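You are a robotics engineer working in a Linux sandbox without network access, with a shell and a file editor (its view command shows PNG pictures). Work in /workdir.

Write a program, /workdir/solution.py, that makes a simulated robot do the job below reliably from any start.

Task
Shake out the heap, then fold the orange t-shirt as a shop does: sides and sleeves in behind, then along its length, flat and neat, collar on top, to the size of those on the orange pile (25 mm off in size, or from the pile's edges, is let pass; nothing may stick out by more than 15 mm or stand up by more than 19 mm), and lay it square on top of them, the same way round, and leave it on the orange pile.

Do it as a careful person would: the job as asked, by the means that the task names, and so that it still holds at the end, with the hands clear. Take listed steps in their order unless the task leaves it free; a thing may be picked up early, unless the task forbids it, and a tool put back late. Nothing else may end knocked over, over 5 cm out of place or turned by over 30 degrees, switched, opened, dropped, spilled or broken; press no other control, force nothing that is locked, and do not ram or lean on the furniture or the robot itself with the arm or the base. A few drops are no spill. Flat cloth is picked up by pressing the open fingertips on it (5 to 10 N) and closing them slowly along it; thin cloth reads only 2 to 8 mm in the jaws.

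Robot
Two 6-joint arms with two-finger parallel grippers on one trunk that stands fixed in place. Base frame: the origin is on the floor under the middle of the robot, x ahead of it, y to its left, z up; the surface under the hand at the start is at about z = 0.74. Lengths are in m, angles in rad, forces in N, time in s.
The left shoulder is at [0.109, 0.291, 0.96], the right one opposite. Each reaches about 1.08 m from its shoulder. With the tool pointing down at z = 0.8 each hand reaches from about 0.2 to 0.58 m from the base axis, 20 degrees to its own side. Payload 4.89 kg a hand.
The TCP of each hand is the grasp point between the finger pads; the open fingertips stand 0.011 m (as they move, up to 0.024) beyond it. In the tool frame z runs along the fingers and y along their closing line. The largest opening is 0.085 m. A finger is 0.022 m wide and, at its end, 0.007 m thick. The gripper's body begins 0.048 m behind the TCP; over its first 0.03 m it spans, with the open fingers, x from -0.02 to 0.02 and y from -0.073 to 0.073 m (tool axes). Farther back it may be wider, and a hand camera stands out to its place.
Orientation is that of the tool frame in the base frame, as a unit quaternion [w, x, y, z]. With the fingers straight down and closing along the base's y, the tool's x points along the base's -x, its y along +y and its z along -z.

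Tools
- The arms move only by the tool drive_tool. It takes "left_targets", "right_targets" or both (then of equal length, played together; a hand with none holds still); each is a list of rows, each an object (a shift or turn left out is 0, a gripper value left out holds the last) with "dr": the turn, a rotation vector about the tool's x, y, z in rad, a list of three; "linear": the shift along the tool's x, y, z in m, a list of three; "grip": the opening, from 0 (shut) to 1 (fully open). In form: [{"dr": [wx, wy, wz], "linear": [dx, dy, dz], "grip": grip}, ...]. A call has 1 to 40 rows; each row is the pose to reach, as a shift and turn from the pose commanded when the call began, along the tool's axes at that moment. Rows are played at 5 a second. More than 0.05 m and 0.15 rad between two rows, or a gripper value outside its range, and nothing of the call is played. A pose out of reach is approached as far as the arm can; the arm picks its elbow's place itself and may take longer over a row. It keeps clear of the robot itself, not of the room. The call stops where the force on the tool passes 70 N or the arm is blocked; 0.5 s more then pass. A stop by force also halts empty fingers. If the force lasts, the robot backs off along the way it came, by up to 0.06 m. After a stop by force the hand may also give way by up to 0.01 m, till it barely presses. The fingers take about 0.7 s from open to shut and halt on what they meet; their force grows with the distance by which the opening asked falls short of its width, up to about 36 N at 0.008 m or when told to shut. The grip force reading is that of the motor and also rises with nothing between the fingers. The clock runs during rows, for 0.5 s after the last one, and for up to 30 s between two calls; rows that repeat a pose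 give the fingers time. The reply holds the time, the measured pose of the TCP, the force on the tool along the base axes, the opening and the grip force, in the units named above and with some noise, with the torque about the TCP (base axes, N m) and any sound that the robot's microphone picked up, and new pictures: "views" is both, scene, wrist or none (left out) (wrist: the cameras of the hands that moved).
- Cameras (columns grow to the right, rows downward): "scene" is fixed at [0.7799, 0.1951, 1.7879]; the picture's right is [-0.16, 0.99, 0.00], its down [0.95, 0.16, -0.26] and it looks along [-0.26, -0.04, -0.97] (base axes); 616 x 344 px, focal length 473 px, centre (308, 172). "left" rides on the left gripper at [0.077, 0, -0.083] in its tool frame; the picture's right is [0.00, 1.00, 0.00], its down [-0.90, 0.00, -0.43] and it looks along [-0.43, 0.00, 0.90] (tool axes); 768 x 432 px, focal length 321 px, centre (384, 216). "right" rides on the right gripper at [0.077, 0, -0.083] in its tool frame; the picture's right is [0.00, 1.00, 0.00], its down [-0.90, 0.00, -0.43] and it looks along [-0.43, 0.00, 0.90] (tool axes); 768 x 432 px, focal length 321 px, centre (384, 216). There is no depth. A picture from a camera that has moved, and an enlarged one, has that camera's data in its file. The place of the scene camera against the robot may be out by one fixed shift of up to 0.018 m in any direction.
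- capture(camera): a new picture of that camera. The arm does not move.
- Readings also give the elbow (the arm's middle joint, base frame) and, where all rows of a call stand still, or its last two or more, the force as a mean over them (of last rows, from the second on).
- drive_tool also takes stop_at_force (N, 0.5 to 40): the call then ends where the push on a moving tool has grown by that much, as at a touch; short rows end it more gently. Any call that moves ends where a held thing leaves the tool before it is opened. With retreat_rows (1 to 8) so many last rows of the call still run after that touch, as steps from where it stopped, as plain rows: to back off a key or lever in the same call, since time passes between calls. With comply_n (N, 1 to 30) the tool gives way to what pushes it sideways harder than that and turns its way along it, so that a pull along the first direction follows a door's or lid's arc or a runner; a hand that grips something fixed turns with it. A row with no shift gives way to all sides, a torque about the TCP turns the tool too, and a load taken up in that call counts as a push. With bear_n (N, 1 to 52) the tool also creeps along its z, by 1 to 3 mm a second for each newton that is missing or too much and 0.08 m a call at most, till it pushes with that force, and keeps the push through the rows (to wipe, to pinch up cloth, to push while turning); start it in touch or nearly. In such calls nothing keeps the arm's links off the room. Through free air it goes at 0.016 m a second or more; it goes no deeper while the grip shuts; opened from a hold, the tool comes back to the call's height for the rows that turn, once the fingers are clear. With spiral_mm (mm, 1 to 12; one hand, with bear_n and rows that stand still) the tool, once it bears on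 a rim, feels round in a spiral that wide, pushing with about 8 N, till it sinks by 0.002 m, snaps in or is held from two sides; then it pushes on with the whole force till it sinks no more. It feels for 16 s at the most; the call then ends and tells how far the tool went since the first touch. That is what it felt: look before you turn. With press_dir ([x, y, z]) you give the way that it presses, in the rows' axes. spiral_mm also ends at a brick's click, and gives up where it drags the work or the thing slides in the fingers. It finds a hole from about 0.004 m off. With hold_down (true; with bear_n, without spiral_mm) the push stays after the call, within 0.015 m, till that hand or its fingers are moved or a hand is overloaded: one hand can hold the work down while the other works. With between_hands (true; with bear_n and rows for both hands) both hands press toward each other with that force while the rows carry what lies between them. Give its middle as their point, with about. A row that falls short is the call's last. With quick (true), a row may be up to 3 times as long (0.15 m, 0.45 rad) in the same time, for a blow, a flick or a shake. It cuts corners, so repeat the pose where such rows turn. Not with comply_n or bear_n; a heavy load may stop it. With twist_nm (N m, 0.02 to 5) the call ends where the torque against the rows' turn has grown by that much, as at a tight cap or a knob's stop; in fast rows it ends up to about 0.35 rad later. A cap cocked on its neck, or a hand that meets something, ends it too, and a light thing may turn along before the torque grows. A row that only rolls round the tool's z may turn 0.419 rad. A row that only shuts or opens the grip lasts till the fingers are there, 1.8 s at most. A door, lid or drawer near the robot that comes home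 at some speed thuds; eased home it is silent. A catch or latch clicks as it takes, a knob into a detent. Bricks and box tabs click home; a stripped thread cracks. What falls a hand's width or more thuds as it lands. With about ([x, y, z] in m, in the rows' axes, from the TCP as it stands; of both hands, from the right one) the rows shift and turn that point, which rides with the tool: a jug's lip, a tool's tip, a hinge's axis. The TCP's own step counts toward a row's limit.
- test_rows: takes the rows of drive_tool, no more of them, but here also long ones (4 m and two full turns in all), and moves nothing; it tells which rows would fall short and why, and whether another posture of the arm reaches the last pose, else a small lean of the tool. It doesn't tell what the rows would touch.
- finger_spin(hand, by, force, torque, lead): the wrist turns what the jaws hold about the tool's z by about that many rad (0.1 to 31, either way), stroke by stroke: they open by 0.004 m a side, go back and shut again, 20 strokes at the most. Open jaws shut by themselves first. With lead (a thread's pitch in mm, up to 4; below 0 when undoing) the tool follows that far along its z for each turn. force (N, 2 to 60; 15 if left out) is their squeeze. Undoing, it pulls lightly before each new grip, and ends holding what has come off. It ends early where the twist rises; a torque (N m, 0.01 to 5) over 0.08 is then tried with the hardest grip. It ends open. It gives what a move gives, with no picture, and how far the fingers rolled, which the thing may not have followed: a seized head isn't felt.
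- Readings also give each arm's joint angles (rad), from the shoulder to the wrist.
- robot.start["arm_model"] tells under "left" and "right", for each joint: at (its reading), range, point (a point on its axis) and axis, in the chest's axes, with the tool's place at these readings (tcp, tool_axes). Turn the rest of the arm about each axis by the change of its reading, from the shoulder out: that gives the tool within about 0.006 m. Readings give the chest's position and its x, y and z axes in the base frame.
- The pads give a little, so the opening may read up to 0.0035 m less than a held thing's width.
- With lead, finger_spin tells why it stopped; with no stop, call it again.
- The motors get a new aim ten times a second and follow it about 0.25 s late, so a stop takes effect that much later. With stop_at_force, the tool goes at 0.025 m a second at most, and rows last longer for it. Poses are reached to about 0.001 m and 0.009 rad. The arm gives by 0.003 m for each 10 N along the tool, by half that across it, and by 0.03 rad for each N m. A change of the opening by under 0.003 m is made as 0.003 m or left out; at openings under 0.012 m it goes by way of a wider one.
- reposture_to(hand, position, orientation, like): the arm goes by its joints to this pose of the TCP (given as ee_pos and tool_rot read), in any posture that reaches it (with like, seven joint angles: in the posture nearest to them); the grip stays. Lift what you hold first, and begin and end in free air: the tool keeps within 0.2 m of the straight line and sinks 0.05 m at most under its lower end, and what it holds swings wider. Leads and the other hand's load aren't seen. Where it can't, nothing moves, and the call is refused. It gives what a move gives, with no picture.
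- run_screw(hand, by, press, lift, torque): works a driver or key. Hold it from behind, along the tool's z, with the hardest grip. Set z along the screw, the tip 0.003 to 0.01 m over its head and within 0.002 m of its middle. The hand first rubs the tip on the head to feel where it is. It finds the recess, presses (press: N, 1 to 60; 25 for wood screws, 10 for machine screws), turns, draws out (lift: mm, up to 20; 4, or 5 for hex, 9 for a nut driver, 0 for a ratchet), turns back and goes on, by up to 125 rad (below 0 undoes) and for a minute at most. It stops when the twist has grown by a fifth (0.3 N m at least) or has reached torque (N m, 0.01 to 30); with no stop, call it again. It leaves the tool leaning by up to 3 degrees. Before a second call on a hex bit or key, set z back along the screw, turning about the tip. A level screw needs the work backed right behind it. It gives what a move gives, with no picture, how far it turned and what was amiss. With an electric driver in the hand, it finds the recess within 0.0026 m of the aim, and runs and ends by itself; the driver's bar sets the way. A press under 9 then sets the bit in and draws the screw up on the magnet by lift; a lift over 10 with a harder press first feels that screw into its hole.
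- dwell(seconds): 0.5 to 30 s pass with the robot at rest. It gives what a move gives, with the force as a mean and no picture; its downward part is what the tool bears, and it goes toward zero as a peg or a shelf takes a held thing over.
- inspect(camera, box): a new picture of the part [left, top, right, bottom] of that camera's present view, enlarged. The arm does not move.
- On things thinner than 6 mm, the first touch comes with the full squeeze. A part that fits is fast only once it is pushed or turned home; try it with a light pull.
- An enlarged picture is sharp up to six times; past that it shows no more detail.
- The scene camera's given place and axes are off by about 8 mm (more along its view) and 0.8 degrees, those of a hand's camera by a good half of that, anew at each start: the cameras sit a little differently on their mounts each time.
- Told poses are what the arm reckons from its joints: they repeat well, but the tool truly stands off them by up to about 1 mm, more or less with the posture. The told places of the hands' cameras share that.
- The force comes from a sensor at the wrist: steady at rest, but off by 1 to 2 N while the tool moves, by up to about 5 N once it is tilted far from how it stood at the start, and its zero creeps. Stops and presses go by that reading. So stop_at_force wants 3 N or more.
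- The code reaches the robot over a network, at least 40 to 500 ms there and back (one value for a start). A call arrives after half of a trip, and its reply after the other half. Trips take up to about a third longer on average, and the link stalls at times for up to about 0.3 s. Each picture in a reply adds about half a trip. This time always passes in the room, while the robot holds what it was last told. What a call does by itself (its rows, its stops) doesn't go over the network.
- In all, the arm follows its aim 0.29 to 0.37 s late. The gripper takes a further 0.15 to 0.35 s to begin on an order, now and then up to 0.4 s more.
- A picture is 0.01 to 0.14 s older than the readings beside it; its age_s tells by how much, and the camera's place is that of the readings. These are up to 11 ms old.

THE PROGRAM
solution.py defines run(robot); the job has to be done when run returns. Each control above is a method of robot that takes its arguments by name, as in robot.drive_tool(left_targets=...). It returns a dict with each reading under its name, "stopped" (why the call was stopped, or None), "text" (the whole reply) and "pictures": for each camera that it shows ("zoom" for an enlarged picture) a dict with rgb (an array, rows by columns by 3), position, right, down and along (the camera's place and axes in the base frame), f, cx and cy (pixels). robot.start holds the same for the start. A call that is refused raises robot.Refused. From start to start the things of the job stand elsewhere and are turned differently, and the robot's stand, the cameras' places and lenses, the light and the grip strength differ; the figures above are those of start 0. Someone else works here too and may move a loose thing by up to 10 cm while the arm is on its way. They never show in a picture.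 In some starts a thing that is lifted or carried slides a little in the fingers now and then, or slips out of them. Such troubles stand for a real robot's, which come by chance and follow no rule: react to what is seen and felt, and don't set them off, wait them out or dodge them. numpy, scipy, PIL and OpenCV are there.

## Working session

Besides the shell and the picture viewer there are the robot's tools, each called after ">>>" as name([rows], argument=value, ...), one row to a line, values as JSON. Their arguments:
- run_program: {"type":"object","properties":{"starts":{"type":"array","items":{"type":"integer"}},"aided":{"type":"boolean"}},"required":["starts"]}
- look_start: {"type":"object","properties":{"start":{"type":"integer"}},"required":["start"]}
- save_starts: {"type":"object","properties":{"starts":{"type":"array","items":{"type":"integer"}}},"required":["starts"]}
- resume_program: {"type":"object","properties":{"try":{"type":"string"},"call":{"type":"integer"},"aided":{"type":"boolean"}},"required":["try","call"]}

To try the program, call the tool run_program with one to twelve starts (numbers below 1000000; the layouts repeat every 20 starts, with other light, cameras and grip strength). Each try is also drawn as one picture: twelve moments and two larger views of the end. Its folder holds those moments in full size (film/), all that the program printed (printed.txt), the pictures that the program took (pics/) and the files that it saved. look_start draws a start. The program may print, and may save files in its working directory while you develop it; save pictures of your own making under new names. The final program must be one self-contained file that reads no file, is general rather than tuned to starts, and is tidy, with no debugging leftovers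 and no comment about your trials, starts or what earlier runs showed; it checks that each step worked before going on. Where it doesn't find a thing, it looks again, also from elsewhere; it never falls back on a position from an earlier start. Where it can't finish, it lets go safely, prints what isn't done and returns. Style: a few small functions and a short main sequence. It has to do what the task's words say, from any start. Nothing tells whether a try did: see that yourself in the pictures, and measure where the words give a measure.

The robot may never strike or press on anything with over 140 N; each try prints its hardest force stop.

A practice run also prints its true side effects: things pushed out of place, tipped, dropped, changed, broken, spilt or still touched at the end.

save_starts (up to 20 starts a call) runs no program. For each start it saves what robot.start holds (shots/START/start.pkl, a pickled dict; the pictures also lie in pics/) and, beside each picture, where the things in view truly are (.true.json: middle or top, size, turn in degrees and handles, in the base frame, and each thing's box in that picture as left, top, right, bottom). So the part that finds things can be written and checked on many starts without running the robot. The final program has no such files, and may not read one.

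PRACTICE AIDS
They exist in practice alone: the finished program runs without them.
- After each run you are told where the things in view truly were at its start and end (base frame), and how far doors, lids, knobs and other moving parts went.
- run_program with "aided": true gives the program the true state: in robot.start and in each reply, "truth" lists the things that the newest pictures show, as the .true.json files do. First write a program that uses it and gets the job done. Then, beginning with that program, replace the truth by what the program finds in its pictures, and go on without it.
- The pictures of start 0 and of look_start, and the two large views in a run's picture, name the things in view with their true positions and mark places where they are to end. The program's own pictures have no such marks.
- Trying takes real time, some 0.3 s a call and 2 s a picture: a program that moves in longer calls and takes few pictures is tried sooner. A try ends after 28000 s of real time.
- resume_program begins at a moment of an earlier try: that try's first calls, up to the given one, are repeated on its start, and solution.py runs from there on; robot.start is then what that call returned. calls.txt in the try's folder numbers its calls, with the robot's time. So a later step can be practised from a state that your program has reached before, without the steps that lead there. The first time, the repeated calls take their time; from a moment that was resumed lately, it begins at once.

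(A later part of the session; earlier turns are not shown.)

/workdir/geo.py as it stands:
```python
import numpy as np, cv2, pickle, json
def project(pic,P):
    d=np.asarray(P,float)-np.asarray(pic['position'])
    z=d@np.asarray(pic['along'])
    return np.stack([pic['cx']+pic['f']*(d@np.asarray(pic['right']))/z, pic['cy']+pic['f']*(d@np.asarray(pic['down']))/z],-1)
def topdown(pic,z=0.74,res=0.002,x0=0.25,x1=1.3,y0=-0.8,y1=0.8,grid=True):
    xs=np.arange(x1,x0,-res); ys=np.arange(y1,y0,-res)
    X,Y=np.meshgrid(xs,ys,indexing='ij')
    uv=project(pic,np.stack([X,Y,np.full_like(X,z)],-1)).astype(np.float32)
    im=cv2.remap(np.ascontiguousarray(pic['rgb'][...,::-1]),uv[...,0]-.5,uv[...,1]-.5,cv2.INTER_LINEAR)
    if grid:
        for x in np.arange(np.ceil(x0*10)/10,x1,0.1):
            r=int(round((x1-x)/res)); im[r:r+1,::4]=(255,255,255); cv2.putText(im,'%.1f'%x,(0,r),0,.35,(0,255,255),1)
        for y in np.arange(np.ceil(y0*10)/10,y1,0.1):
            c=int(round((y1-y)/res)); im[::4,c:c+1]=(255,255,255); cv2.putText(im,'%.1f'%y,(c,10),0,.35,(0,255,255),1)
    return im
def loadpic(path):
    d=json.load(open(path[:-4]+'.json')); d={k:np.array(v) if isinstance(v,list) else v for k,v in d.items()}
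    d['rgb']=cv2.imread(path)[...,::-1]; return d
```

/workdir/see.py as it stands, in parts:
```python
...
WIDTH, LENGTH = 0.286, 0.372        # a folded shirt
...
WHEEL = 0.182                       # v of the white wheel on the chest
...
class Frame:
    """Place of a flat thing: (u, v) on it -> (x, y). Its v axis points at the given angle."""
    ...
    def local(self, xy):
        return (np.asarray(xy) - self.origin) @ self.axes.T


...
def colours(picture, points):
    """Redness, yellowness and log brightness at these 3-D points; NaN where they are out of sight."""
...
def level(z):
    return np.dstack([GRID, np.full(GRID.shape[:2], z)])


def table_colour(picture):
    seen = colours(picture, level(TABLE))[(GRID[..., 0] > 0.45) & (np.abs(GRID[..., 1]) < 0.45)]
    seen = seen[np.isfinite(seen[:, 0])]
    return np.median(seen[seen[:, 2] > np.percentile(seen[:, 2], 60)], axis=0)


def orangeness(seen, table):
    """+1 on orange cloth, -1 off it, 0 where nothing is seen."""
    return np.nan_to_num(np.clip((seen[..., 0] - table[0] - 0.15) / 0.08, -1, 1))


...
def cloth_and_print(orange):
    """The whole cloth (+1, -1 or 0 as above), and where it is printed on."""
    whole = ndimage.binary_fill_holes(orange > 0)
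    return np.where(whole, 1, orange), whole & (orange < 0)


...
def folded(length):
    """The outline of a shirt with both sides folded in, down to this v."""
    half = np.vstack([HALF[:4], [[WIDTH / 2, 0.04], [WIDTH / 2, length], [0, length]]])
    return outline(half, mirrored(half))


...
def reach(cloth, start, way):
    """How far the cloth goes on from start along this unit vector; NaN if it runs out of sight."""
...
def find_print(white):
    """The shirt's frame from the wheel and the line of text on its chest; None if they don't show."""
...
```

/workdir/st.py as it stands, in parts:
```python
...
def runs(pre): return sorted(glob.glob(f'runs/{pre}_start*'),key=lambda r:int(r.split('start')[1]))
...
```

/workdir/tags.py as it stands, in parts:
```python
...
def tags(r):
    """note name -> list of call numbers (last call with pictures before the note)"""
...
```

```bash
cd /workdir && cat p_steps.py && cat p_dbg.py && cat variants.txt
```

```text
# ---------------------------------------------------------------- the work place

class Bench:
    """What the hands' cameras know of the table and the pile."""

    def __init__(self, arms):
        self.arms = arms
        pictures = self.look_down({LEFT: (0.6, 0.42), RIGHT: (0.62, -0.48)})
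        self.table = {hand: table_colour(picture) for hand, picture in pictures.items()}
        seen = colours(pictures[RIGHT], level(TABLE))
        wood = (np.abs(seen - self.table[RIGHT]) < [0.1, 0.15, 0.5]).all(-1)
        x, y = GRID[:, 0, 0], GRID[0, :, 1]
        self.near = x[np.argmax(wood[:, (y > -0.48) & (y < -0.3)].mean(1) > 0.5)]
        self.right = y[np.argmax(wood[(x > 0.45) & (x < 0.95)].mean(0) > 0.5)]
        self.find_pile([pictures[LEFT]])
        self.find_pile(self.look_twice({LEFT: self.pile.origin})[LEFT]); self.look_down({LEFT: (0.6, 0.42)})  #D
        self.cloth, self.white = self.chart({RIGHT: pictures[RIGHT]})
        DBG.note("bench", self.near, self.right)  #D

    def look_down(self, places, turn=0.0):
        self.arms.move({hand: (np.r_[xy, 1.25], inward(hand, SIDE[hand] * turn)) for hand, xy in places.items()},
                       pace=FREE, grips=dict.fromkeys(places, 1), rest=2, views="both")
        DBG.note("looked")  #D
        return {hand: self.arms.reply["pictures"][hand] for hand in places}

    def look_twice(self, places):
        """Pictures from two opposite sides, between which the errors of the cameras' mounts cancel."""
        looks = [self.look_down({hand: np.add(xy, [0, SIDE[hand] * aside]) for hand, xy in places.items()}, turn)
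                 for aside, turn in ((0.08, 0), (-0.08, np.pi - 0.05))]
        self.arms.move({hand: (np.r_[xy, 1.2], aim(0)) for hand, xy in places.items()}, pace=FREE)
        return {hand: [look[hand] for look in looks] for hand in places}

    def find_pile(self, pictures):
        """The pile's frame has its origin in the middle, and v runs from the collar to the fold."""
        frames = []
        for picture in pictures:
            cloth, _ = cloth_and_print(orangeness(colours(picture, level(PILE_TOP - 0.005)), self.table[LEFT]))
            top, share = find_shape(cloth, folded(LENGTH), np.radians(np.arange(140, 221, 4)))
            DBG.note("one pile", top([0, LENGTH / 2]), np.degrees(top.angle) - 270, share)  #D
            if share < 0.4:
                raise Trouble("the orange pile is not seen")
            frames.append(Frame(top([0, LENGTH / 2]), top.angle))
        self.pile = mean_frame(frames)
        DBG.note("pile", self.pile.origin, np.degrees(self.pile.angle) - 270)  #D

    def pile_edge(self, x):
        """y of the right edge of the pile's board, taken on to this x."""
        corner = self.pile([-WIDTH / 2 - 0.015, 0])
        return corner[1] + (x - corner[0]) * np.tan(self.pile.angle)

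    def on_pile(self, xy, margin):
        return (np.abs(self.pile.local(xy)) < [WIDTH / 2 + margin, LENGTH / 2 + margin]).all(-1)

    def ground(self, xy):
        return np.r_[xy, PILE_TOP if self.on_pile(xy, 0.015) else TABLE]

    def room(self):
        """Where to fold: x of the near fold and y of the collar. If room is short, the hem goes well onto the pile."""
        x = self.near + 0.1
        y = min(self.pile_edge(x), self.pile_edge(x + WIDTH)) - HEM_CORNER[1] + 0.003
        if y > self.right - 0.03:
            return x, min(y, self.right + 0.02)
        x = self.pile([0.02 - WIDTH / 2, 0.075 - LENGTH / 2])[0] - WIDTH
        return x, max(self.pile_edge(0.6) - 0.58, self.pile_edge(x + WIDTH) - 0.58, self.right + 0.01)

    def chart(self, pictures):
        """The shirt on the free table as seen from above, each place from the nearest camera."""
        orange, nearest = np.zeros(GRID.shape[:2]), np.full(GRID.shape[:2], np.inf)
        for hand, picture in pictures.items():
            seen = orangeness(colours(picture, level(TABLE + 0.005)), self.table[hand])
            away = np.where(seen != 0, np.linalg.norm(GRID - picture["position"][:2], axis=-1), np.inf)
            orange, nearest = np.where(away < nearest, seen, orange), np.minimum(away, nearest)
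        orange[(GRID[..., 0] < self.near + 0.006) | (GRID[..., 1] < self.right + 0.004) | self.on_pile(GRID, 0.025)] = 0
        DBG.save(orange)  #D
        return cloth_and_print(orange)

    def survey(self, places=None):
        self.cloth, self.white = self.chart(self.look_down(places or {LEFT: (0.62, 0.09), RIGHT: (0.62, -0.46)}))


# ---------------------------------------------------------------- shaking out

MIDDLE = np.array([0.56, -0.12])    # where the shirt is hung up


def grab_heap(arms, bench):
    """Take the top of the heap, or else the middle of the shirt, with the right hand."""
    shirt = largest(bench.cloth > 0)
    depth = ndimage.distance_transform_edt(shirt)
    spot = GRID[depth > 0.6 * depth.max()].mean(0)
    if value_at(bench.cloth, [spot]) < 0.5:
        spot = GRID[np.unravel_index(depth.argmax(), depth.shape)]
    camera = arms.at(RIGHT)[:2] - [0, 0.077]
    top = spot + 0.07 * (camera - spot)             # the heap is high, so it shows too far off
    DBG.note("heap", spot, top)  #D
    arms.move({RIGHT: pose(RIGHT, top, TABLE + 0.2, aim(0.8))}, pace=FREE, grips={RIGHT: 0.7})
    arms.move({RIGHT: pose(RIGHT, top, TABLE + 0.07, aim(0.8))}, rest=1)
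    arms.move(*[arms.shifted([RIGHT], [0, 0, 0.001 * i]) for i in range(8)], grips={RIGHT: 0})
    DBG.note("grabbed")  #D
    if not arms.holds(RIGHT):
        pinch(arms, {RIGHT: (bench.ground(spot), aim(0.8))})


def hang_up(arms, bench, hand, height):
    """Let the shirt hang from one hand alone, and return its lowest point as the other hand sees it."""
    other, side = OTHER[hand], SIDE[hand]
    raised = lambda z, tilt: pose(hand, MIDDLE, z, aim(outward_angle(hand, MIDDLE), tilt))
    top = raised(height, 1.57 if height > 1.5 else 1.05)
    eye = np.r_[0.5, MIDDLE[1] - side * 0.36, 1.02], aim(side * 1.41, 1.08)
    if arms.holds(other):
        aside = np.r_[MIDDLE - [0, side * 0.33], 1.15], aim(side * 1.0, 0.7)
        arms.carry({hand: (np.r_[MIDDLE + [0, side * 0.07], 1.25], raised(1.25, 0.8)[1]), other: aside},
                   hands=[hand], pace=BRISK)
        stations = [{other: aside}] * 3
    else:
        stations = [{**arms.shifted([hand], [0, 0, 0.15]), other: (eye[0] + [0, -side * 0.05, 0.15], inward(other))}]
    arms.carry(*stations, {hand: top, other: eye}, hands=[hand], pace=BRISK, grips={other: 1}, rest=3)
    picture = arms.picture(other)
    sideways = np.r_[heading(angle_of(MIDDLE - picture["position"][:2]) + np.pi / 2), 0]
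    drop, offset = np.mgrid[0:min(0.75, height - TABLE - 0.05):0.003, -0.22:0.22:0.003]
    points = top[0] + offset[..., None] * sideways - drop[..., None] * [0, 0, 1]
    seen = colours(picture, points)
    shirt = points[largest((orangeness(seen, bench.table[other]) > 0) & (seen[..., 2] > 2.9))]
    lowest = shirt[shirt[:, 2] < shirt[:, 2].min() + 0.006].mean(0)
    DBG.note("hang", hand, "length", height - lowest[2])  #D
    return lowest


def catch_lowest(arms, bench, hand, lowest, catcher):
    """Trail the hanging shirt's lowest point on the table and pinch it there."""
    other, side = OTHER[hand], SIDE[hand]
    touch = arms.at(hand) - [0, 0, lowest[2] - TABLE]
    tool = aim(outward_angle(hand, MIDDLE), 1.4 if touch[2] > 1.36 else 1.05)
    arms.carry(*[{hand: (touch + [0, side * y, z], tool),
                  other: (np.r_[MIDDLE + [0, side * y2], z2], inward(other, 0, tilt))}
                 for y, z, y2, z2, tilt in ((0, 0.02, -0.2, 0.98, 0.4), (0.12, -0.05, -0.1, 0.96, 0.2),
                                            (0.32, -0.17, 0.02, 0.93, 0))], hands=[hand], views="both")
    cloth, _ = bench.chart({other: arms.reply["pictures"][other]})
    end = GRID[largest((cloth > 0) & (np.abs(GRID - [lowest[0], MIDDLE[1] + side * 0.03]).max(-1) < 0.17))]
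    tip = end[side * end[:, 1] < (side * end[:, 1]).min() + 0.004].mean(0)
    spot = end[np.linalg.norm(end - tip, axis=1) < 0.045].mean(0)
    DBG.note("tip", tip, spot)  #D
    if catcher == hand:
        arms.move({hand: (np.r_[MIDDLE + [0, side * 0.26], TABLE + 0.12], aim(outward_angle(hand, MIDDLE), 0.3)),
                   other: (np.r_[MIDDLE - [0, side * 0.4], 1.15], inward(other))}, pace=BRISK)
        let_go(arms, [hand])
    pinch(arms, {catcher: (bench.ground(spot), inward(catcher))})


def take_corners(arms, bench, hand, fresh):
    """Pass the shirt from hand to hand by its lowest point until two far corners are held; their distance."""
    for _ in range(6):
        lowest = hang_up(arms, bench, hand, 1.45 if fresh else 1.66)
        length = arms.at(hand)[2] - lowest[2]
        # Held in its middle, the shirt mostly hangs lowest with a sleeve, which is for the right hand.
        catcher = RIGHT if fresh and length < 0.47 else OTHER[hand]
        catch_lowest(arms, bench, hand, lowest, catcher)
        if length > 0.68 and not fresh:
            return length - 0.045
        hand, fresh = catcher, False
    raise Trouble("no two corners were found")


def hang_between(arms, span, hang, y, turn=0.0):
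    """Lift the shirt clear of the table between the hands, the right one at y."""
    lifted = max(arms.at(LEFT)[2], arms.at(RIGHT)[2], TABLE + 0.2)
    middle = [np.clip((arms.at(LEFT)[0] + arms.at(RIGHT)[0]) / 2, 0.5, 0.75), y + span / 2]
    arms.carry({hand: pose(hand, arms.at(hand), lifted, inward(hand, turn)) for hand in HANDS},
               abreast(middle, TABLE + hang + 0.04, span, turn), pace=BRISK, views="both")
    DBG.note("hanging")  #D


def draw_out(arms, bench, hang, start, end, y, height, turn=0.0):
    """Touch down with the hanging shirt at x = start, and draw it out till the hands are at x = end and this height."""
    span, way = arms.span(), np.sign(end - start)
    last = abreast([end, y + span / 2], TABLE, span, turn)
    floor = {hand: PILE_TOP if bench.on_pile(place[:2], 0.035) else TABLE for hand, (place, _) in last.items()}

    def station(x, z):
        return {hand: pose(hand, place, max(TABLE + z, floor[hand] + min(z, height)), inward(hand, turn))
                for hand, (place, _) in abreast([x, y + span / 2], TABLE, span, turn).items()}

    arms.carry(station(start, hang + 0.04), station(start, hang + 0.01), pace=BRISK)
    slope = min(1, (abs(end - start) - 0.05) / (hang - 0.06))
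    arms.carry(*[station(start + way * (0.03 + slope * drop), max(height, hang - 0.02 - drop))
                 for drop in np.linspace(0, hang - 0.08, 4)], station(end, height), views="both")
    DBG.note("laid")  #D


def shake_out(arms, bench):
    """End with the shirt spread face up and the left hand on a hem corner; returns the shirt's frame."""
    hand = next((hand for hand in HANDS if arms.holds(hand)), None)
    fresh, away = hand is None, False
    if fresh:
        grab_heap(arms, bench)
    shoulder = outline(np.vstack([mirrored(HALF[1:3]), HALF[:8], [[0.241, 0.42]]]))
    for _ in range(6):
        span = take_corners(arms, bench, hand or RIGHT, fresh)
        y = min(bench.pile_edge(0.6), 0.15) + 0.02 - span
        hang_between(arms, span, 0.48, y)
        arms.play([arms.shifted(HANDS, [x, 0, 0]) for x in (0.09, 0.09, -0.04, -0.04, 0.09, 0.09, 0, 0)], quick=True)
        tauten(arms, 0.02)
        draw_out(arms, bench, 0.48, *((0.42, 0.93) if away else (0.89, 0.38)), y, 0.08)
        let_go(arms, [RIGHT])
        bench.survey({RIGHT: (0.66, -0.38)})
        shirt, share = find_shape(bench.cloth, shoulder, np.radians(np.arange(0, 360, 4)), mirrors=(1, -1))
        face_up = np.sum(bench.white & within(shirt([0, WHEEL]), 0.06)) > 40
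        DBG.note("diag", share, np.degrees(shirt.angle), shirt.mirror, face_up, shirt(HEM_CORNER))  #D
        hand, fresh, away = LEFT, False, False
        if share > 0.55:
            if face_up and np.linalg.norm(shirt(HEM_CORNER) - arms.at(LEFT)[:2]) < 0.2:
                return shirt
            # Begin again from the free sleeve. Which sleeve it is tells which way the front will face.
            pinch(arms, {RIGHT: (bench.ground(shirt([0.33, 0.203])), aim(0))})
            hand, away = RIGHT, (shirt.mirror > 0) == face_up
        DBG.limit(arms, 190)  #D
    raise Trouble("the shirt would not spread out")


def lay_flat(arms, bench, shirt):
    """Take the shoulder above the held hem corner and lay the shirt out with its collar to the right."""
    pinch(arms, {RIGHT: (bench.ground(shirt([0.18, 0.085])), inward(RIGHT, shirt.angle - np.pi / 2))})
    y, turn = bench.room()[1] + 0.085, -0.1 * shirt.mirror
    hang_between(arms, np.clip(arms.span(), 0.52, 0.56), 0.56, y, turn)
    tauten(arms, 0.015)
    draw_out(arms, bench, 0.56, *((0.40, 0.925) if shirt.mirror > 0 else (0.99, 0.465)), y, 0.05, turn)
    let_go(arms, HANDS)


# ---------------------------------------------------------------- folding

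SHOULDER_V, HEM_V = 0.07, 0.635     # where the side folds are pinched
TOP_WIDTH, HEM_WIDTH = 0.27, 0.26
SIDE_PINCH, CROSS_PINCH = 0.75, 0.9     # openings that gather two layers and four


def find_front(white):
    shirt = find_print(white)
    if shirt is None or abs(shirt.angle - np.pi / 2) > 0.5:
        raise Trouble("the shirt does not lie face up with its collar to the right")
    DBG.note("front", shirt.origin, np.degrees(shirt.angle))  #D
    return shirt


def pinch_fold_line(arms, bench, shirt, u_top, u_hem, side):
    """Pinch the shirt a little way in from its shoulder and from its hem."""
    top, hem = shirt([u_top, SHOULDER_V]), shirt([u_hem, HEM_V])
    way = unit(hem - top)
    top = top + way * np.nan_to_num(0.13 - reach(bench.cloth, top + 0.1 * way, -way))
    top = top + way * max(0, bench.right + 0.022 - top[1])
    hem = hem + way * np.fmin(0, reach(bench.cloth, hem - 0.1 * way, way) - 0.135)
    DBG.note("fold line", u_top, u_hem, shirt.local(top), shirt.local(hem), top, hem, bench.ground(hem)[2])  #D
    pinch(arms, {hand: (bench.ground(xy), inward(hand, angle_of(way) - np.pi / 2))
                 for hand, xy in ((LEFT, hem), (RIGHT, top))}, SIDE_PINCH, toward=[side, 0])


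def fold_near_side(arms, bench, open_side):
    """Lift the shirt by the near fold line and lay it down again over the side that hangs from it."""
    bench.survey()
    shirt = find_front(bench.white)
    middle = side_line(bench.cloth, shirt, open_side, 0.38, 0.59)(HEM_V) - open_side * HEM_CORNER[0]
    pinch_fold_line(arms, bench, shirt, -TOP_WIDTH / 2, middle - HEM_WIDTH / 2, side=1)
    x, y = bench.room() + np.array([RIDGE * SIDE_PINCH - 0.005, SHOULDER_V])
    hang_between(arms, arms.span(), 0.51, y)
    tauten(arms)
    draw_out(arms, bench, 0.51, x + 0.485, x, y, 0.032)
    let_go(arms, HANDS, [-1, 0])


def fold_far_side(arms, bench):
    """Turn the far fold line up like a page until its side hangs free, and lay it back over that side."""
    bench.survey()
    shirt = find_front(bench.white)
    near = side_line(bench.cloth, shirt, -1, 0.08, 0.59)
    pinch_fold_line(arms, bench, shirt, near(SHOULDER_V) + TOP_WIDTH, near(HEM_V) + HEM_WIDTH, side=-1)
    tauten(arms)
    held, width = arms.shifted(HANDS, 0), TOP_WIDTH - RIDGE * SIDE_PINCH
    across = heading(angle_of(arms.at(LEFT) - arms.at(RIGHT)) - np.pi / 2)

    def page(*path):
        """Stations at these distances and heights from the near fold."""
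        return [{hand: pose(hand, place[:2] + (u - width) * across, place[2] + z - 0.015, tool)
                 for hand, (place, tool) in held.items()} for u, z in path]

    arms.carry(*page(*[(width - 0.006) * heading(angle) for angle in (0.2, 0.56, 0.98, 1.36)]), rest=1, views="both")
    DBG.note("page up")  #D
    arms.carry(*page((0.052, width - 0.04), (width - 0.015, 0.025), (width + 0.01, 0.007)), views="both")
    DBG.note("page down")  #D
    let_go(arms, HANDS, across)


def find_strip(cloth, white):
    """The frame of the shirt with both sides folded in, on the line midway between its edges."""
    shirt = find_front(white)
    near, far = (side_line(cloth, shirt, side, 0.08, 0.59) for side in (-1, 1))
    collar, end = (shirt([(near(v) + far(v)) / 2, v]) for v in (0, LENGTH))
    DBG.note("strip", (far - near)([0.07, 0.372, 0.635]), collar, end, np.degrees(angle_of(end - collar)))  #D
    return Frame(collar, angle_of(end - collar))


def fold_onto_pile(arms, bench):
    """Lift the strip by its cross fold, so that its lower half hangs behind, and lay it on the pile."""
    bench.survey(); DBG.note("strip seen")  #D
    looks = bench.look_twice({LEFT: bench.pile.origin, RIGHT: (0.6, bench.room()[1] + 0.25)})
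    bench.find_pile(looks[LEFT])
    strip = mean_frame([find_strip(*bench.chart({RIGHT: picture})) for picture in looks[RIGHT]])
    way, span, turn, tilts = strip.axes[1], DBG.span, strip.angle - np.pi, (0.1, 0.28)
    hands = abreast(strip([0, LENGTH]), TABLE + 0.003, span, turn, tilts)
    arms.move({hand: (place + [0, SIDE[hand] * 0.1, 0.3], tool) for hand, (place, tool) in hands.items()}, pace=FREE)
    pinch(arms, hands, CROSS_PINCH, toward=-way)
    free = LENGTH - RIDGE * CROSS_PINCH     # from the fingertips to the collar
    span, up = arms.span() + 0.008, PILE_TOP + free + 0.06
    arms.carry(*[abreast(strip([0, free - back]), z, span, turn, tilts)
                 for back, z in ((0, TABLE + 0.06), (0.02, TABLE + 0.12), (0.1, TABLE + 0.27), (0.1, up))], views="both")
    DBG.note("packet hangs")  #D
    pile, squared = bench.pile, bench.pile.angle - np.pi

    def over_pile(v, height, roll=0.0):
        """Both hands with their fingertips at this v and height."""
        return abreast(pile([0, v - LENGTH / 2 + TIP * np.sin(roll)]), PILE_TOP + height + TIP * np.cos(roll),
                       span, squared, tilts, roll)

    arms.carry(abreast((strip([0, free]) + pile([0, -0.2])) / 2, up, span, (turn + squared) / 2, tilts),
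               over_pile(-0.01, free + 0.036), rest=3, views="both")
    DBG.note("over pile")  #D
    arms.carry(over_pile(-0.01, free), over_pile(0.035, free - 0.038), over_pile(0.175, free - 0.173, DBG.roll / 2),
               over_pile(free - 0.04, 0.044, DBG.roll), over_pile(free + 0.006, 0.016, DBG.roll), views="both")
    DBG.note("packet laid")  #D
    let_go(arms, HANDS, pile.axes[1])


def check_pile(arms, bench):
    DBG.finish(arms, bench)  #D


def run(robot):
    arms = Arms(robot)
    DBG.begin(robot)  #D
    bench = Bench(arms)
    for attempt in range(3):
        try:
            if attempt and not any(map(arms.holds, HANDS)):
                bench.survey()
            shirt = shake_out(arms, bench)
            lay_flat(arms, bench, shirt)
            fold_near_side(arms, bench, -shirt.mirror)
            fold_far_side(arms, bench)
            fold_onto_pile(arms, bench)
            check_pile(arms, bench)
            return
        except (Trouble, robot.Refused) as trouble:
            DBG.note("TROUBLE", repr(trouble))  #D
            if arms.reply["t"] > 130: break  #D
    print("The shirt is not folded.")




# ---- development only
import time, traceback
class DBG:
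    span, roll, n, t0, seen = 0.16, 0.28, 0, time.time(), {}
    TABLE = VARIANTS
    def begin(robot):
        key = "%.4f" % robot.start["left_ee_pos"][0] + "%.3f" % robot.start["pictures"]["scene"]["position"][0]
        for k, v in DBG.TABLE.get(key, {}).items(): setattr(DBG, k, v)
        global SIDE_PINCH
        SIDE_PINCH = getattr(DBG, "side", SIDE_PINCH)
        DBG.note("variant", key, DBG.TABLE.get(key))
    def note(*a):
        with open("log.txt", "a") as f, np.printoptions(precision=3, suppress=True): print("#", *[round(float(x), 3) if isinstance(x, float) else x for x in a], file=f)
    def truth(reply):
        for t in reply.get("truth") or []:
            if t["name"] == "folded orange t-shirt" and t["centre"][2] > 0.765 or t["name"] == "shirt board":
                now = np.r_[t["centre"][:2], t["yaw"] / 300]
                if np.abs(now - DBG.seen.get(t["name"], 9)).max() > 0.002:
                    DBG.seen[t["name"]] = now
                    with open("log.txt", "a") as f: print("      true", t["name"], t["centre"], t["yaw"], file=f)
            if t["name"] == "orange t-shirt":
                with open("log.txt", "a") as f: print("      own", t["own_corners"], "neck", t["neck"], "top", t["top_z"], "corners", t["corners"], file=f)
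    def call(arms):
        r = arms.reply
        with open("log.txt", "a") as f:
            print("[%.0f t=%.1f]" % (time.time() - DBG.t0, r["t"]), *["%s %s F%s g%.1f/%.0f" % (h[0], np.round(r[h + "_ee_pos"], 3).tolist(), r[h + "_ft_force"], 1000 * r[h + "_finger_gap"], r[h + "_finger_force"]) for h in HANDS], r["stopped"] or "", "PIC" if r.get("pictures") else "", r["text"][:300] if "short" in r["text"] or "reach" in r["text"] else "", file=f)
        DBG.truth(r)
    def save(cloth):
        DBG.n += 1; cv2.imwrite("chart%02d.png" % DBG.n, np.uint8(128 + 100 * cloth)[::-1, ::-1]); DBG.note("chart", DBG.n)
    def limit(arms, t):
        if arms.reply["t"] > t: raise Trouble("dev time limit")
    def views(arms, bench, name):
        c = bench.pile.origin
        bench.look_down({LEFT: c + [0, 0.08], RIGHT: (0.62, -0.3)}); DBG.note(name)
        bench.look_down({LEFT: c - [0, 0.08]}, np.pi - 0.05); DBG.note(name + " opposite")
        arms.move({RIGHT: (np.r_[c - [0, 0.36], 0.84], aim(np.pi / 2, 1.1)), LEFT: (np.r_[c, 1.2], aim(0))}, pace=FREE, rest=2, views="wrist"); DBG.note(name + " side")
        arms.move({RIGHT: (np.r_[c - [0, 0.36], 1.05], inward(RIGHT))}, pace=FREE)
    def finish(arms, bench):
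        DBG.views(arms, bench, "final")
_run = run
def run(robot):
    try: _run(robot)
    except Exception:
        DBG.note(traceback.format_exc()); print(traceback.format_exc()[-200:])
{'0.59910.780': {'span': 0.15, 'roll': 0.28, 'side': 0.75}, '0.60860.358': {'span': 0.18, 'roll': 0, 'side': 0.75}, '0.58690.512': {'span': 0.18, 'roll': 0.28, 'side': 0.65}, '0.70340.399': {'span': 0.15, 'roll': 0, 'side': 0.85}, '0.55590.828': {'span': 0.15, 'roll': 0, 'side': 0.65}, '0.65100.600': {'span': 0.18, 'roll': 0.28, 'side': 0.75}, '0.56970.307': {'span': 0.15, 'roll': 0.28, 'side': 0.75}, '0.63950.896': {'span': 0.18, 'roll': 0, 'side': 0.85}, '0.55021.004': {'span': 0.15, 'roll': 0.28, 'side': 0.65}, '0.51320.283': {'span': 0.18, 'roll': 0.28, 'side': 0.85}, '0.58520.440': {'span': 0.18, 'roll': 0, 'side': 0.75}, '0.59880.967': {'span': 0.15, 'roll': 0, 'side': 0.75}}
```

```bash
cd /workdir && for d in runs/013_start*; do echo "== $d"; grep -E "^# (diag|hang |pinched|TROUBLE|strip |taut)|true" $d/log.txt | grep -v "^# strip seen" | cut -c1-130 | sed 's/np.float64//g' | tr '\n' ';' | sed 's/# //g; s/length //g; s/pinched/P/g; s/left/l/g; s/right/r/g; s/  */ /g' | tr -d "'" ; echo; done; cat meas.py
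```

```text
== runs/013_start0
 true folded orange t-shirt [0.586, 0.323, 0.775] -96.0; true shirt board [0.593, 0.326, 0.743] -97.0;hang r 0.508;P {l: 3.8};hang l 0.745;P {r: 6.2};taut 0.778 [0.0, 0.2, 0.4, 0.8, 1.5];diag 1.0 133.713 1 False [0.391 0.272];P {r: 4.7};hang r 0.745;P {l: 6.9};taut 0.718 [0.0, 1.4];diag 0.963 136.467 1 True [0.354 0.243];P {r: 4.3};taut 0.582 [0.0, 0.4, 1.0, 2.3];P {l: 5.5, r: 5.4};taut 0.615 [0.0, 0.5, 0.6, 0.6, 1.0];P {l: 4.7, r: 4.7};taut 0.594 [0.0, 0.7, 2.4];strip [0.273 0.272 0.271] [ 0.604 -0.508] [ 0.6 -0.136] 90.561;strip [0.276 0.271 0.266] [ 0.601 -0.515] [ 0.597 -0.143] 90.707;P {l: 7.8, r: 9.5};
== runs/013_start1
 true folded orange t-shirt [0.579, 0.327, 0.775] -86.0; true shirt board [0.585, 0.332, 0.743] -87.0;hang r 0.616;P {l: 6.6};hang l 0.676;P {r: 6.5};hang r 0.745;P {l: 4.9};taut 0.779 [0.0, 0.4, 0.4, 0.3, 0.9];diag 1.0 134.51 1 True [0.388 0.267];P {r: 4.5};taut 0.618 [0.0, 0.1, 0.0, 0.6, 1.2];P {l: 4.9, r: 5.0};taut 0.611 [0.0, 0.2, 0.6, 1.1];P {l: 4.6, r: 5.7};taut 0.599 [0.0, 0.7, 1.9];strip [0.271 0.258 0.247] [ 0.602 -0.492] [ 0.585 -0.12 ] 92.598;strip [0.274 0.257 0.242] [ 0.599 -0.501] [ 0.581 -0.129] 92.818;P {l: 8.3, r: 7.1};
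== runs/013_start12
 true folded orange t-shirt [0.59, 0.255, 0.775] -99.0; true shirt board [0.597, 0.257, 0.743] -100.0;hang r 0.622;P {l: 4.6};hang l 0.718;P {r: 5.8};taut 0.755 [0.2, 0.0, 0.2, 0.4, 1.2];diag 1.0 134.643 1 False [0.376 0.236];P {r: 4.2};hang r 0.745;P {l: 6.5};taut 0.717 [0.0, 1.2];diag 1.0 135.593 1 True [0.376 0.19 ];P {r: 6.2};taut 0.585 [0.0, 1.0, 1.4]; true shirt board [0.599, 0.257, 0.743] -100.0;TROUBLE Trouble(stopped in row 6 (l hand): the held thing l the tool; the commanded pose is now the measured one);
== runs/013_start15
 true folded orange t-shirt [0.57, 0.217, 0.775] -94.0; true shirt board [0.577, 0.22, 0.743] -95.0;hang r 0.415;P {r: 4.5};hang r 0.745;TROUBLE Refused(the controller broke the call off; the robot may have moved);hang r 0.745;P {l: 7.9};taut 0.72 [0.0, 1.6];diag 0.942 133.098 1 True [0.331 0.153];P {r: 4.4};taut 0.551 [0.0, 0.9, 1.3];P {l: 4.5, r: 4.9};taut 0.62 [0.2, 0.0, 0.6, 0.0, 0.3];P {l: 4.2, r: 4.5};taut 0.596 [0.1, 0.0, 0.8, 2.4];strip [0.28 0.279 0.278] [ 0.549 -0.517] [ 0.558 -0.145] 88.714;strip [0.284 0.277 0.271] [ 0.541 -0.513] [ 0.554 -0.142] 88.004;P {l: 0.8, r: 0.7};P {l: 0.8, r: 0.7};P {l: 0.8, r: 0.8};TROUBLE Trouble(the cloth could not be P up);
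== runs/013_start16
 true folded orange t-shirt [0.565, 0.352, 0.775] -93.0; true shirt board [0.572, 0.356, 0.743] -94.0;hang r 0.439;P {r: 6.2};hang r 0.745;P {l: 5.6};taut 0.719 [0.0, 1.0];diag 0.889 129.384 1 True [0.405 0.233];P {r: 4.0};taut 0.605 [0.0, 0.2, 0.8, 2.1];P {l: 4.9, r: 5.6};taut 0.631 [0.0, 0.2, 0.5, 0.8, 1.5];P {l: 4.4, r: 5.9};taut 0.602 [0.0, 0.3, 1.4];strip [0.268 0.273 0.277] [ 0.594 -0.488] [ 0.591 -0.116] 90.479;strip [0.272 0.27 0.269] [ 0.588 -0.509] [ 0.584 -0.136] 90.535;P {l: 6.7, r: 7.0};
== runs/013_start17
 true folded orange t-shirt [0.561, 0.262, 0.775] -89.0; true shirt board [0.567, 0.266, 0.743] -90.0;hang r 0.436;P {r: 4.8};hang r 0.745;P {l: 5.2};taut 0.738 [0.0, 0.5, 1.5];diag 0.981 134.417 1 True [0.373 0.213];P {r: 4.7};taut 0.58 [0.0, 0.2, 1.0];P {l: 4.8, r: 5.2};taut 0.621 [0.5, 0.0, 0.0, 0.3, 0.8];P {l: 4.2, r: 4.9};taut 0.588 [0.0, 1.0, 1.9];strip [0.255 0.251 0.248] [ 0.539 -0.464] [ 0.53 -0.089] 91.347;strip [0.257 0.248 0.24 ] [ 0.536 -0.475] [ 0.528 -0.103] 91.22;P {l: 9.6, r: 7.5};
== runs/013_start2
 true folded orange t-shirt [0.583, 0.291, 0.775] -80.0; true shirt board [0.589, 0.296, 0.743] -82.0;hang r 0.598;P {l: 5.2};hang l 0.701;TROUBLE Refused(the controller broke the call off; the robot may have moved);hang l 0.701;P {r: 4.3};taut 0.735 [0.0, 0.4, 0.3, 0.9, 1.6];diag 0.741 126.003 1 False [0.374 0.279];P {r: 4.4};hang r 0.742;P {l: 4.3};taut 0.739 [0.0, 0.6, 1.7];diag 0.907 133.759 1 True [0.36 0.213];P {r: 5.2};taut 0.605 [0.0, 0.0, 0.6, 1.7];P {l: 5.2, r: 4.5};taut 0.61 [0.0, 0.3, 0.6, 1.4];P {l: 4.4, r: 5.0};taut 0.602 [0.0, 0.3, 1.6];strip [0.262 0.269 0.274] [ 0.571 -0.521] [ 0.572 -0.149] 89.799;strip [0.266 0.266 0.265] [ 0.586 -0.528] [ 0.588 -0.155] 89.721;P {l: 0.8, r: 0.8};P {l: 0.8, r: 0.8};P {l: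 0.7, r: 0.8};TROUBLE Trouble(the cloth could not be P up);
== runs/013_start3
 true folded orange t-shirt [0.572, 0.217, 0.775] -81.0; true shirt board [0.578, 0.222, 0.743] -83.0;hang r 0.522;P {l: 5.8};hang l 0.724;P {r: 7.8};taut 0.738 [0.0, 0.6, 0.8, 1.7];diag 0.784 180.976 -1 False [-0.004 -0.428];P {r: 3.4};P {r: 4.2};hang r 0.688;P {l: 5.4};taut 0.679 [0.0, 0.7, 1.3];diag 0.556 144.85 1 False [0.498 0.069];P {r: 2.3};P {r: 3.5};TROUBLE Trouble(stopped in row 9 (r hand): the held thing l the tool; the commanded pose is now the measured one);
== runs/013_start4
 true folded orange t-shirt [0.573, 0.301, 0.775] -79.0; true shirt board [0.579, 0.306, 0.743] -80.0;hang r 0.37;P {r: 4.2};hang r 0.745;P {l: 3.5};P {l: 4.9};taut 0.721 [0.0, 1.1];diag 0.833 118.433 1 False [0.412 0.233];P {r: 4.6};hang r 0.745;P {l: 3.8};taut 0.738 [0.0, 0.6, 1.1];diag 1.0 137.562 1 True [0.352 0.213];P {r: 4.2};taut 0.607 [0.0, 0.6, 1.0, 1.3];P {l: 5.3, r: 4.9};taut 0.605 [0.0, 0.4, 0.5, 1.3];P {l: 4.9, r: 4.9};taut 0.599 [0.0, 0.4, 2.1];strip [0.276 0.265 0.255] [ 0.598 -0.524] [ 0.583 -0.152] 92.277;strip [0.279 0.264 0.251] [ 0.591 -0.524] [ 0.576 -0.152] 92.245;P {l: 8.2, r: 8.4};
== runs/013_start5
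 true folded orange t-shirt [0.592, 0.307, 0.775] -85.0; true shirt board [0.599, 0.312, 0.743] -87.0;hang r 0.454;P {r: 5.7};hang r 0.742;TROUBLE Refused(the controller broke the call off; the robot may have moved);hang r 0.745;P {l: 8.7};taut 0.715 [0.0, 2.5];diag 0.63 96.54 1 False [0.478 0.246];P {r: 4.0};hang r 0.685;P {l: 5.0};taut 0.68 [0.0, 0.4, 1.1];diag 0.731 87.95 1 False [0.668 0.204];P {r: 4.0};hang r 0.712;P {l: 4.3};taut 0.706 [0.0, 0.8, 1.8];diag 0.553 89.436 1 False [0.585 0.185];P {r: 3.0};P {r: 4.7};TROUBLE Trouble(dev time limit);
== runs/013_start7
 true folded orange t-shirt [0.577, 0.342, 0.775] -83.0; true shirt board [0.583, 0.347, 0.743] -84.0;hang r 0.436;P {r: 4.8};hang r 0.745;P {l: 8.3};taut 0.72 [0.0, 1.1];diag 1.0 135.023 1 True [0.372 0.247];P {r: 5.2};taut 0.578 [0.0, 0.3, 1.1];P {l: 5.0, r: 4.5};taut 0.617 [0.0, 0.4, 0.5, 0.9, 2.2];P {l: 5.0, r: 4.5};taut 0.589 [0.0, 0.5, 1.9];strip [0.271 0.255 0.241] [ 0.588 -0.481] [ 0.566 -0.11 ] 93.407;strip [0.273 0.254 0.239] [ 0.595 -0.489] [ 0.575 -0.117] 93.058;P {l: 8.2, r: 7.3};
== runs/013_start8
 true folded orange t-shirt [0.574, 0.265, 0.775] -82.0; true shirt board [0.579, 0.269, 0.743] -83.0;hang r 0.559;P {l: 5.8};hang l 0.62;TROUBLE Refused(the controller broke the call off; the robot may have moved);hang l 0.62;P {r: 7.4};hang r 0.64;P {l: 3.8};hang l 0.745;P {r: 4.9};taut 0.739 [0.0, 0.2, 1.4];diag 0.684 273.726 -1 False [ 0.612 -0.54 ];P {r: 4.2};hang r 0.745;P {l: 4.5};taut 0.738 [0.0, 1.0, 2.1];diag 0.889 319.231 1 True [ 0.979 -0.597];P {r: 5.3};TROUBLE Trouble(dev time limit);
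import sys,ast
from tags import *
import see as P
from see import *
P.DBG=type('D',(),{'note':staticmethod(lambda *a:None)})
def truthpile(r):
    s=int(r.split('start')[1])%20; T=json.load(open(f'shots/{s}/pics/000_scene.true.json'))['things']
    top=max((t for t in T if t['name'].startswith('folded')),key=lambda t:t['centre'][2])
    return Frame(T[0]['top'][:2],np.radians(T[0]['yaw']+360)),Frame(top['centre'][:2],np.radians(top['yaw']+360))
if __name__=='__main__':
  for r in runs(sys.argv[1]):
    T,own=tags(r); s=r.split('start')[1]
    s20=int(s)%20; th=json.load(open(f'shots/{s20}/pics/000_scene.true.json'))['things']
    B=Frame(th[0]['top'][:2],np.radians(th[0]['yaw']+270))
    ests=[l.replace('[',' ').replace(']',' ').split() for l in open(r+'/log.txt') if l.startswith('# pile')]
    print(s,'pile est (u,v,deg) vs board',[(*np.int32(np.round(1000*B.local(np.array(e[2:4],float)))).tolist(),round((float(e[4])-th[0]['yaw']+180)%360-180,1)) for e in ests])
    if 'final' not in T: continue
    if T['final'][-1] in own:
        l=own[T['final'][-1]]; c=np.array(ast.literal_eval(l[l.index('corners')+7:].strip())); nk=np.array(ast.literal_eval(l[l.index('neck')+4:l.index('top')].strip()))
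        oc=np.array(ast.literal_eval(l[4:l.index('neck')].strip()))
        print('    corners',np.int32(1000*B.local(c[:,:2])).tolist(),'neck',np.int32(1000*B.local(nk[:2])).tolist(),'own',np.int32(1000*B.local(oc[:,:2])).tolist(),'top',l.split('top')[1].split()[0])
    table=table_colour(loadpic(f'{r}/pics/001_left.png')); E=[];W=[]
    for tag in ('final','final opposite'):
        if tag not in T: continue
        p=loadpic(f'{r}/pics/{T[tag][-1]:03d}_left.png')
        cloth,white=cloth_and_print(orangeness(colours(p,level(0.805)),table))
        uv=B.local(GRID[largest(cloth>0)]); E.append(np.r_[uv.min(0),uv.max(0)])
        _,white=cloth_and_print(orangeness(colours(p,level(0.815)),table))
        f=find_print(white); W.append(np.r_[1000*B.local(f([0,WHEEL])),np.degrees((f.angle-B.angle+np.pi)%(2*np.pi)-np.pi)])
    print('    extent umin vmin umax vmax',np.int32(1000*np.mean(E,0)).tolist(),'wheel',np.round(np.mean(W,0),1).tolist())
```

```bash
cd /workdir && grep -E "^# (fold line|front|bench|pile)" runs/013_start12/log.txt | cut -c1-200; tail -8 runs/013_start12/log.txt | cut -c1-250; for s in 0 1 15 17 2 4 7 16; do echo $s; grep -E "^# (fold line|front)" runs/013_start$s/log.txt | head -4 | sed -E 's/([0-9]\.[0-9]{3})[0-9]+/\1/g' | cut -c1-160; done; for s in 0 4 8; do grep -E "^\[" runs/013_start$s/log.txt | awk 'NR%12==0{printf "%s %s  ", $1,$2}'; echo; done; cat tags.py; nproc
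```

```text
# pile [0.595 0.265] -99.881
# pile [0.596 0.259] -99.957
# bench 0.352 -0.528
# front [ 0.736 -0.447] 88.554
# fold line -0.135 -0.032 [-0.136  0.065] [-0.032  0.635] [ 0.601 -0.379] [0.719 0.189] 0.785
[6034 t=203.6] l [0.72, 0.188, 0.814] F[0.4, -0.1, 0.1] g64.5/0 r [0.602, -0.378, 0.77] F[-0.7, -0.2, 0.7] g64.0/0   
      own [[0.953, 0.223, 0.764], [0.616, 0.166, 0.787], [0.436, -0.295, 0.742], [0.791, -0.273, 0.741]] neck [0.735, -0.428, 0.742] top 0.795 corners [[0.442, -0.32, 0.764], [0.92, -0.397, 0.748], [0.965, 0.22, 0.77], [0.604, 0.166, 0.787]]
[6082 t=208.5] l [0.749, 0.182, 0.806] F[-0.1, -0.1, 8.0] g0.0/11 r [0.631, -0.384, 0.766] F[-2.1, 0.5, 6.9] g4.0/21   
      own [[0.952, 0.223, 0.764], [0.618, 0.167, 0.785], [0.434, -0.313, 0.743], [0.791, -0.273, 0.741]] neck [0.735, -0.428, 0.742] top 0.794 corners [[0.426, -0.303, 0.745], [0.92, -0.397, 0.748], [0.964, 0.22, 0.77], [0.605, 0.168, 0.785]]
      true shirt board [0.599, 0.257, 0.743] -100.0
[6105 t=210.3] l [0.749, 0.182, 0.817] F[0.3, 0.2, -0.4] g0.0/17 r [0.631, -0.384, 0.778] F[-0.3, -0.4, -0.6] g4.0/22 stopped in row 6 (left hand): the held thing left the tool; the commanded pose is now the measured one PIC 
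      own [[0.952, 0.223, 0.764], [0.618, 0.167, 0.787], [0.435, -0.313, 0.743], [0.791, -0.272, 0.741]] neck [0.735, -0.429, 0.742] top 0.795 corners [[0.426, -0.303, 0.745], [0.92, -0.397, 0.748], [0.964, 0.22, 0.77], [0.605, 0.168, 0.787]]
# TROUBLE Trouble('stopped in row 6 (left hand): the held thing left the tool; the commanded pose is now the measured one')
0
# front [ 0.748 -0.483] 90.245
# fold line -0.135 -0.09 [-0.135  0.068] [-0.09   0.635] [ 0.613 -0.416] [0.656 0.151] 0.74
# front [ 0.582 -0.502] 88.729
# fold line 0.145 0.129 [0.145 0.065] [0.129 0.635] [ 0.728 -0.44 ] [0.724 0.13 ] 0.74
1
# front [ 0.753 -0.481] 92.527
# fold line -0.135 -0.104 [-0.135  0.062] [-0.104  0.635] [ 0.615 -0.425] [0.621 0.149] 0.74
# front [ 0.58  -0.488] 90.546
# fold line 0.147 0.119 [0.148 0.059] [0.119 0.635] [ 0.728 -0.428] [0.693 0.148] 0.74
15
# front [ 0.756 -0.518] 93.439
# fold line -0.135 -0.053 [-0.135  0.069] [-0.053  0.635] [ 0.617 -0.457] [0.665 0.113] 0.785
# front [ 0.528 -0.515] 87.846
# fold line 0.153 0.127 [0.152 0.077] [0.127 0.635] [ 0.683 -0.444] [0.679 0.115] 0.785
17
# front [ 0.741 -0.454] 89.512
# fold line -0.135 -0.103 [-0.135  0.062] [-0.103  0.635] [ 0.606 -0.391] [0.644 0.181] 0.785
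# front [ 0.51  -0.463] 85.047
# fold line 0.152 0.079 [0.151 0.076] [0.079 0.635] [ 0.667 -0.4  ] [0.643 0.163] 0.785
2
# front [ 0.755 -0.534] 92.164
# fold line -0.135 -0.086 [-0.136  0.062] [-0.086  0.635] [ 0.617 -0.477] [0.645 0.097] 0.74
# front [ 0.58  -0.517] 91.455
# fold line 0.124 0.144 [0.123 0.057] [0.144 0.635] [ 0.702 -0.457] [0.708 0.121] 0.74
4
# front [ 0.753 -0.534] 93.345
# fold line -0.135 -0.054 [-0.135  0.068] [-0.054  0.635] [ 0.614 -0.474] [0.662 0.097] 0.74
# front [ 0.592 -0.523] 90.944
# fold line 0.134 0.111 [0.134 0.059] [0.111 0.635] [ 0.725 -0.462] [0.693 0.114] 0.74
7
# front [ 0.742 -0.491] 88.783
# fold line -0.135 -0.084 [-0.136  0.061] [-0.085  0.63 ] [ 0.607 -0.427] [0.67  0.141] 0.74
# front [ 0.578 -0.487] 90.398
# fold line 0.139 0.094 [0.139 0.071] [0.094 0.635] [ 0.717 -0.415] [0.668 0.149] 0.74
16
# front [ 0.76  -0.443] 92.793
# fold line -0.135 -0.081 [-0.136  0.057] [-0.081  0.635] [ 0.621 -0.392] [0.648 0.188] 0.74
# front [ 0.582 -0.481] 91.662
# fold line 0.137 0.157 [0.136 0.056] [0.157 0.635] [ 0.716 -0.421] [0.72  0.158] 0.74
[887 t=30.6]  [2404 t=72.9]  [3099 t=107.1]  [3826 t=146.9]  [4202 t=179.0]  [4988 t=209.4]  [5757 t=238.0]  [5931 t=268.5]  
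[851 t=30.4]  [1906 t=68.3]  [2819 t=97.5]  [3410 t=137.5]  [4046 t=174.4]  [4441 t=201.5]  [5202 t=228.7]  [5627 t=254.3]  
[851 t=29.3]  [2665 t=80.7]  [3125 t=114.3]  [3779 t=149.5]  [4714 t=193.7]  [5664 t=226.0]  
import sys,glob,os,re,json
from geo import *; from montage import *
from st import runs,sets
def tags(r):
    """note name -> list of call numbers (last call with pictures before the note)"""
    n=0; last=0; T={}; own={}; S=[int(x) for x in sets(r)]+[999]*9
    for l in open(r+'/log.txt'):
        if l.startswith('['):
            if 'PIC' in l: n+=1; last=S[n]
        elif l.startswith('# hang ') or l.startswith('# captured'):
            n+=1; last=S[n]; T.setdefault('hang',[]).append(last)
        elif l.startswith('#'):
            k=' '.join(re.match(r'#\s*([A-Za-z ]*)',l).group(1).split())
            T.setdefault(k,[]).append(last)
        elif l.startswith('      own'): own[last]=l.strip()
    return T,own
def top(r,n,cams=('left','right'),x0=.3,x1=1.1,y0=-.62,y1=.3,res=.002,z=.745,grid=True):
    im=None
    for c in cams:
        f=f'{r}/pics/{n:03d}_{c}.png'
        if not os.path.exists(f): continue
        p=loadpic(f); t=topdown(p,x0=x0,x1=x1,y0=y0,y1=y1,res=res,grid=False,z=z)
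        Y=y1-res*np.arange(t.shape[1]); d=np.abs(Y-p['position'][1])[None,:]+9*(t.max(2)<1)
        if im is None: im,best=t,d
        else: k=d<best; im[k]=t[k]; best=np.minimum(d,best)
    if im is not None and grid:
        for x in np.arange(np.ceil(x0*10+.01)/10,x1,.1): im[int((x1-x)/res),::6]=255
        for y in np.arange(np.ceil(y0*10+.01)/10,y1,.1): im[::6,int((y1-y)/res)]=255
    return im
def raw(r,n,c,s=.5):
    f=f'{r}/pics/{n:03d}_{c}.png'
    if not os.path.exists(f): return None
    im=cv2.imread(f); return cv2.resize(im,(int(768*s),int(432*s)),interpolation=cv2.INTER_AREA)
if __name__=='__main__':
    # python tags.py RUN starts|all cols  tag:index:cam[:scale] ...   (cam 'top' for top-down)
    pre,which,cols=sys.argv[1],sys.argv[2],int(sys.argv[3]); ims=[];lab=[]
    for r in runs(pre):
        s=r.split('start')[1]
        if which!='all' and s not in which.split(','): continue
        T,_=tags(r)
        for spec in sys.argv[4:]:
            t,i,c,*sc=spec.split(':'); t=t.replace('_',' ')
            L=T.get(t,[]); idx=range(len(L)) if i=='*' else [int(i)]
            for j in idx:
                if j>=len(L) or j<-len(L): continue
                im=top(r,L[j],res=float(sc[0]) if sc else .002) if c=='top' else raw(r,L[j],c,float(sc[0]) if sc else .5)
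                if im is not None: ims.append(im); lab.append(f'{s} {t} {L[j]}')
    montage(ims,cols,'v/a.png',labels=lab)
2
```

```bash
cd /workdir && for d in runs/0*_start*; do [ -f $d/log.txt ] && n=$(grep -c "true folded" $d/log.txt) && [ $n -gt 1 ] && echo $d $n && grep "true folded" $d/log.txt | head -4; done; cat > t6.py <<'E'
import sys
from meas import *
for r in runs('013')+runs('009')+runs('010')+runs('011')+runs('012'):
    T,own=tags(r); s=r.split('start')[1]
    if 'final' not in T: continue
    ests=[l.replace('[',' ').replace(']',' ').split() for l in open(r+'/log.txt') if l.startswith('# pile')]
    e=np.array(ests[min(1,len(ests)-1)][2:5],float); pile=Frame(e[:2],np.radians(e[2]+270))
    table=table_colour(loadpic(f'{r}/pics/001_left.png')); R=[];W=[]
    top=Frame(pile([0,-LENGTH/2]),pile.angle); pts,nm=folded(LENGTH)
    for tag in ('final','final opposite'):
        if tag not in T: continue
        p=loadpic(f'{r}/pics/{T[tag][-1]:03d}_left.png')
        cloth,white=cloth_and_print(orangeness(colours(p,level(0.805)),table))
        R.append([reach(cloth,top(a-0.04*n),n@top.axes)-0.04 for a,n in zip(pts,nm)])
        f=find_print(white); W.append(np.r_[1000*top.local(f([0,WHEEL]))-[0,182],np.degrees((f.angle-top.angle+np.pi)%(2*np.pi)-np.pi)] if f else [np.nan]*3)
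    m=np.mean(R,0); o=np.argsort(-np.nan_to_num(m))[:4]
    print(r[5:],len(R),'nan',np.isnan(m).sum(),'out',np.int32(1000*m[o]).tolist(),np.int32(1000*pts[o[0]]).tolist(),'min',int(1000*np.nanmin(m)),'wheel',np.round(np.mean(W,0),1).tolist())
# raggedness of the strip's sides
import ast
for r in runs('013'):
    L=[l for l in open(r+'/log.txt') if l.startswith('# side')]; out=[]
    for l in L:
        side=int(l.split()[2]); us=np.array(ast.literal_eval(l[l.index('['):])); x=np.arange(len(us))
        res=side*(us-np.polyval(np.polyfit(x,us,1),x)); out.append((len(us),int(res.max()),int(res.min())))
    print(r[5:],out)
E
python t6.py
```

```text
013_start0 2 nan 5 out [11, 10, 9, 8] [-143, 77] min -30 wheel [-12.4, 4.4, -1.9]
013_start1 2 nan 7 out [12, 12, 11, 9] [-143, 62] min -20 wheel [-11.4, 3.4, -0.2]
013_start4 2 nan 12 out [23, 22, 21, 20] [143, 92] min -16 wheel [2.4, 0.1, -0.9]
013_start7 2 nan 6 out [15, 14, 14, 12] [143, 62] min -21 wheel [3.6, 2.0, -1.1]
013_start16 2 nan 4 out [12, 12, 10, 9] [-143, 47] min -26 wheel [-8.9, -4.2, -0.5]
013_start17 2 nan 9 out [8, 7, 7, 7] [-143, 77] min -23 wheel [-3.6, 6.5, -2.0]
009_start11 1 nan 3 out [41, 40, 38, 37] [143, 92] min -40 wheel [-2.1, -14.9, 1.1]
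009_start15 1 nan 2 out [42, 42, 42, 41] [7, 16] min -40 wheel [-3.7, -9.2, 1.2]
009_start16 1 nan 1 out [57, 56, 53, 49] [-53, 9] min -40 wheel [-16.9, -25.5, -0.7]
009_start17 1 nan 2 out [33, 32, 30, 29] [-37, 13] min -40 wheel [-15.3, -11.7, -5.2]
009_start23 1 nan 4 out [36, 36, 33, 33] [-7, 16] min -40 wheel [21.9, -10.8, 9.2]
009_start27 1 nan 5 out [47, 47, 46, 44] [143, 77] min -40 wheel [-10.1, -5.9, -3.4]
009_start31 1 nan 7 out [38, 37, 34, 32] [143, 77] min -10 wheel [-8.6, -16.8, 2.8]
009_start35 1 nan 1 out [40, 39, 37, 34] [-7, 16] min -18 wheel [-8.4, -17.3, -5.3]
009_start36 1 nan 2 out [24, 24, 23, 22] [7, 16] min -40 wheel [-17.4, -16.2, 2.8]
009_start37 1 nan 3 out [70, 66, 66, 62] [143, 92] min -21 wheel [14.4, -4.2, 2.1]Traceback (most recent call last):
  File "/workdir/t6.py", line 4, in <module>
    T,own=tags(r); s=r.split('start')[1]
          ~~~~^^^
  File "/workdir/tags.py", line 7, in tags
    for l in open(r+'/log.txt'):
             ~~~~^^^^^^^^^^^^^^
FileNotFoundError: [Errno 2] No such file or directory: 'runs/010_start31/log.txt'
```

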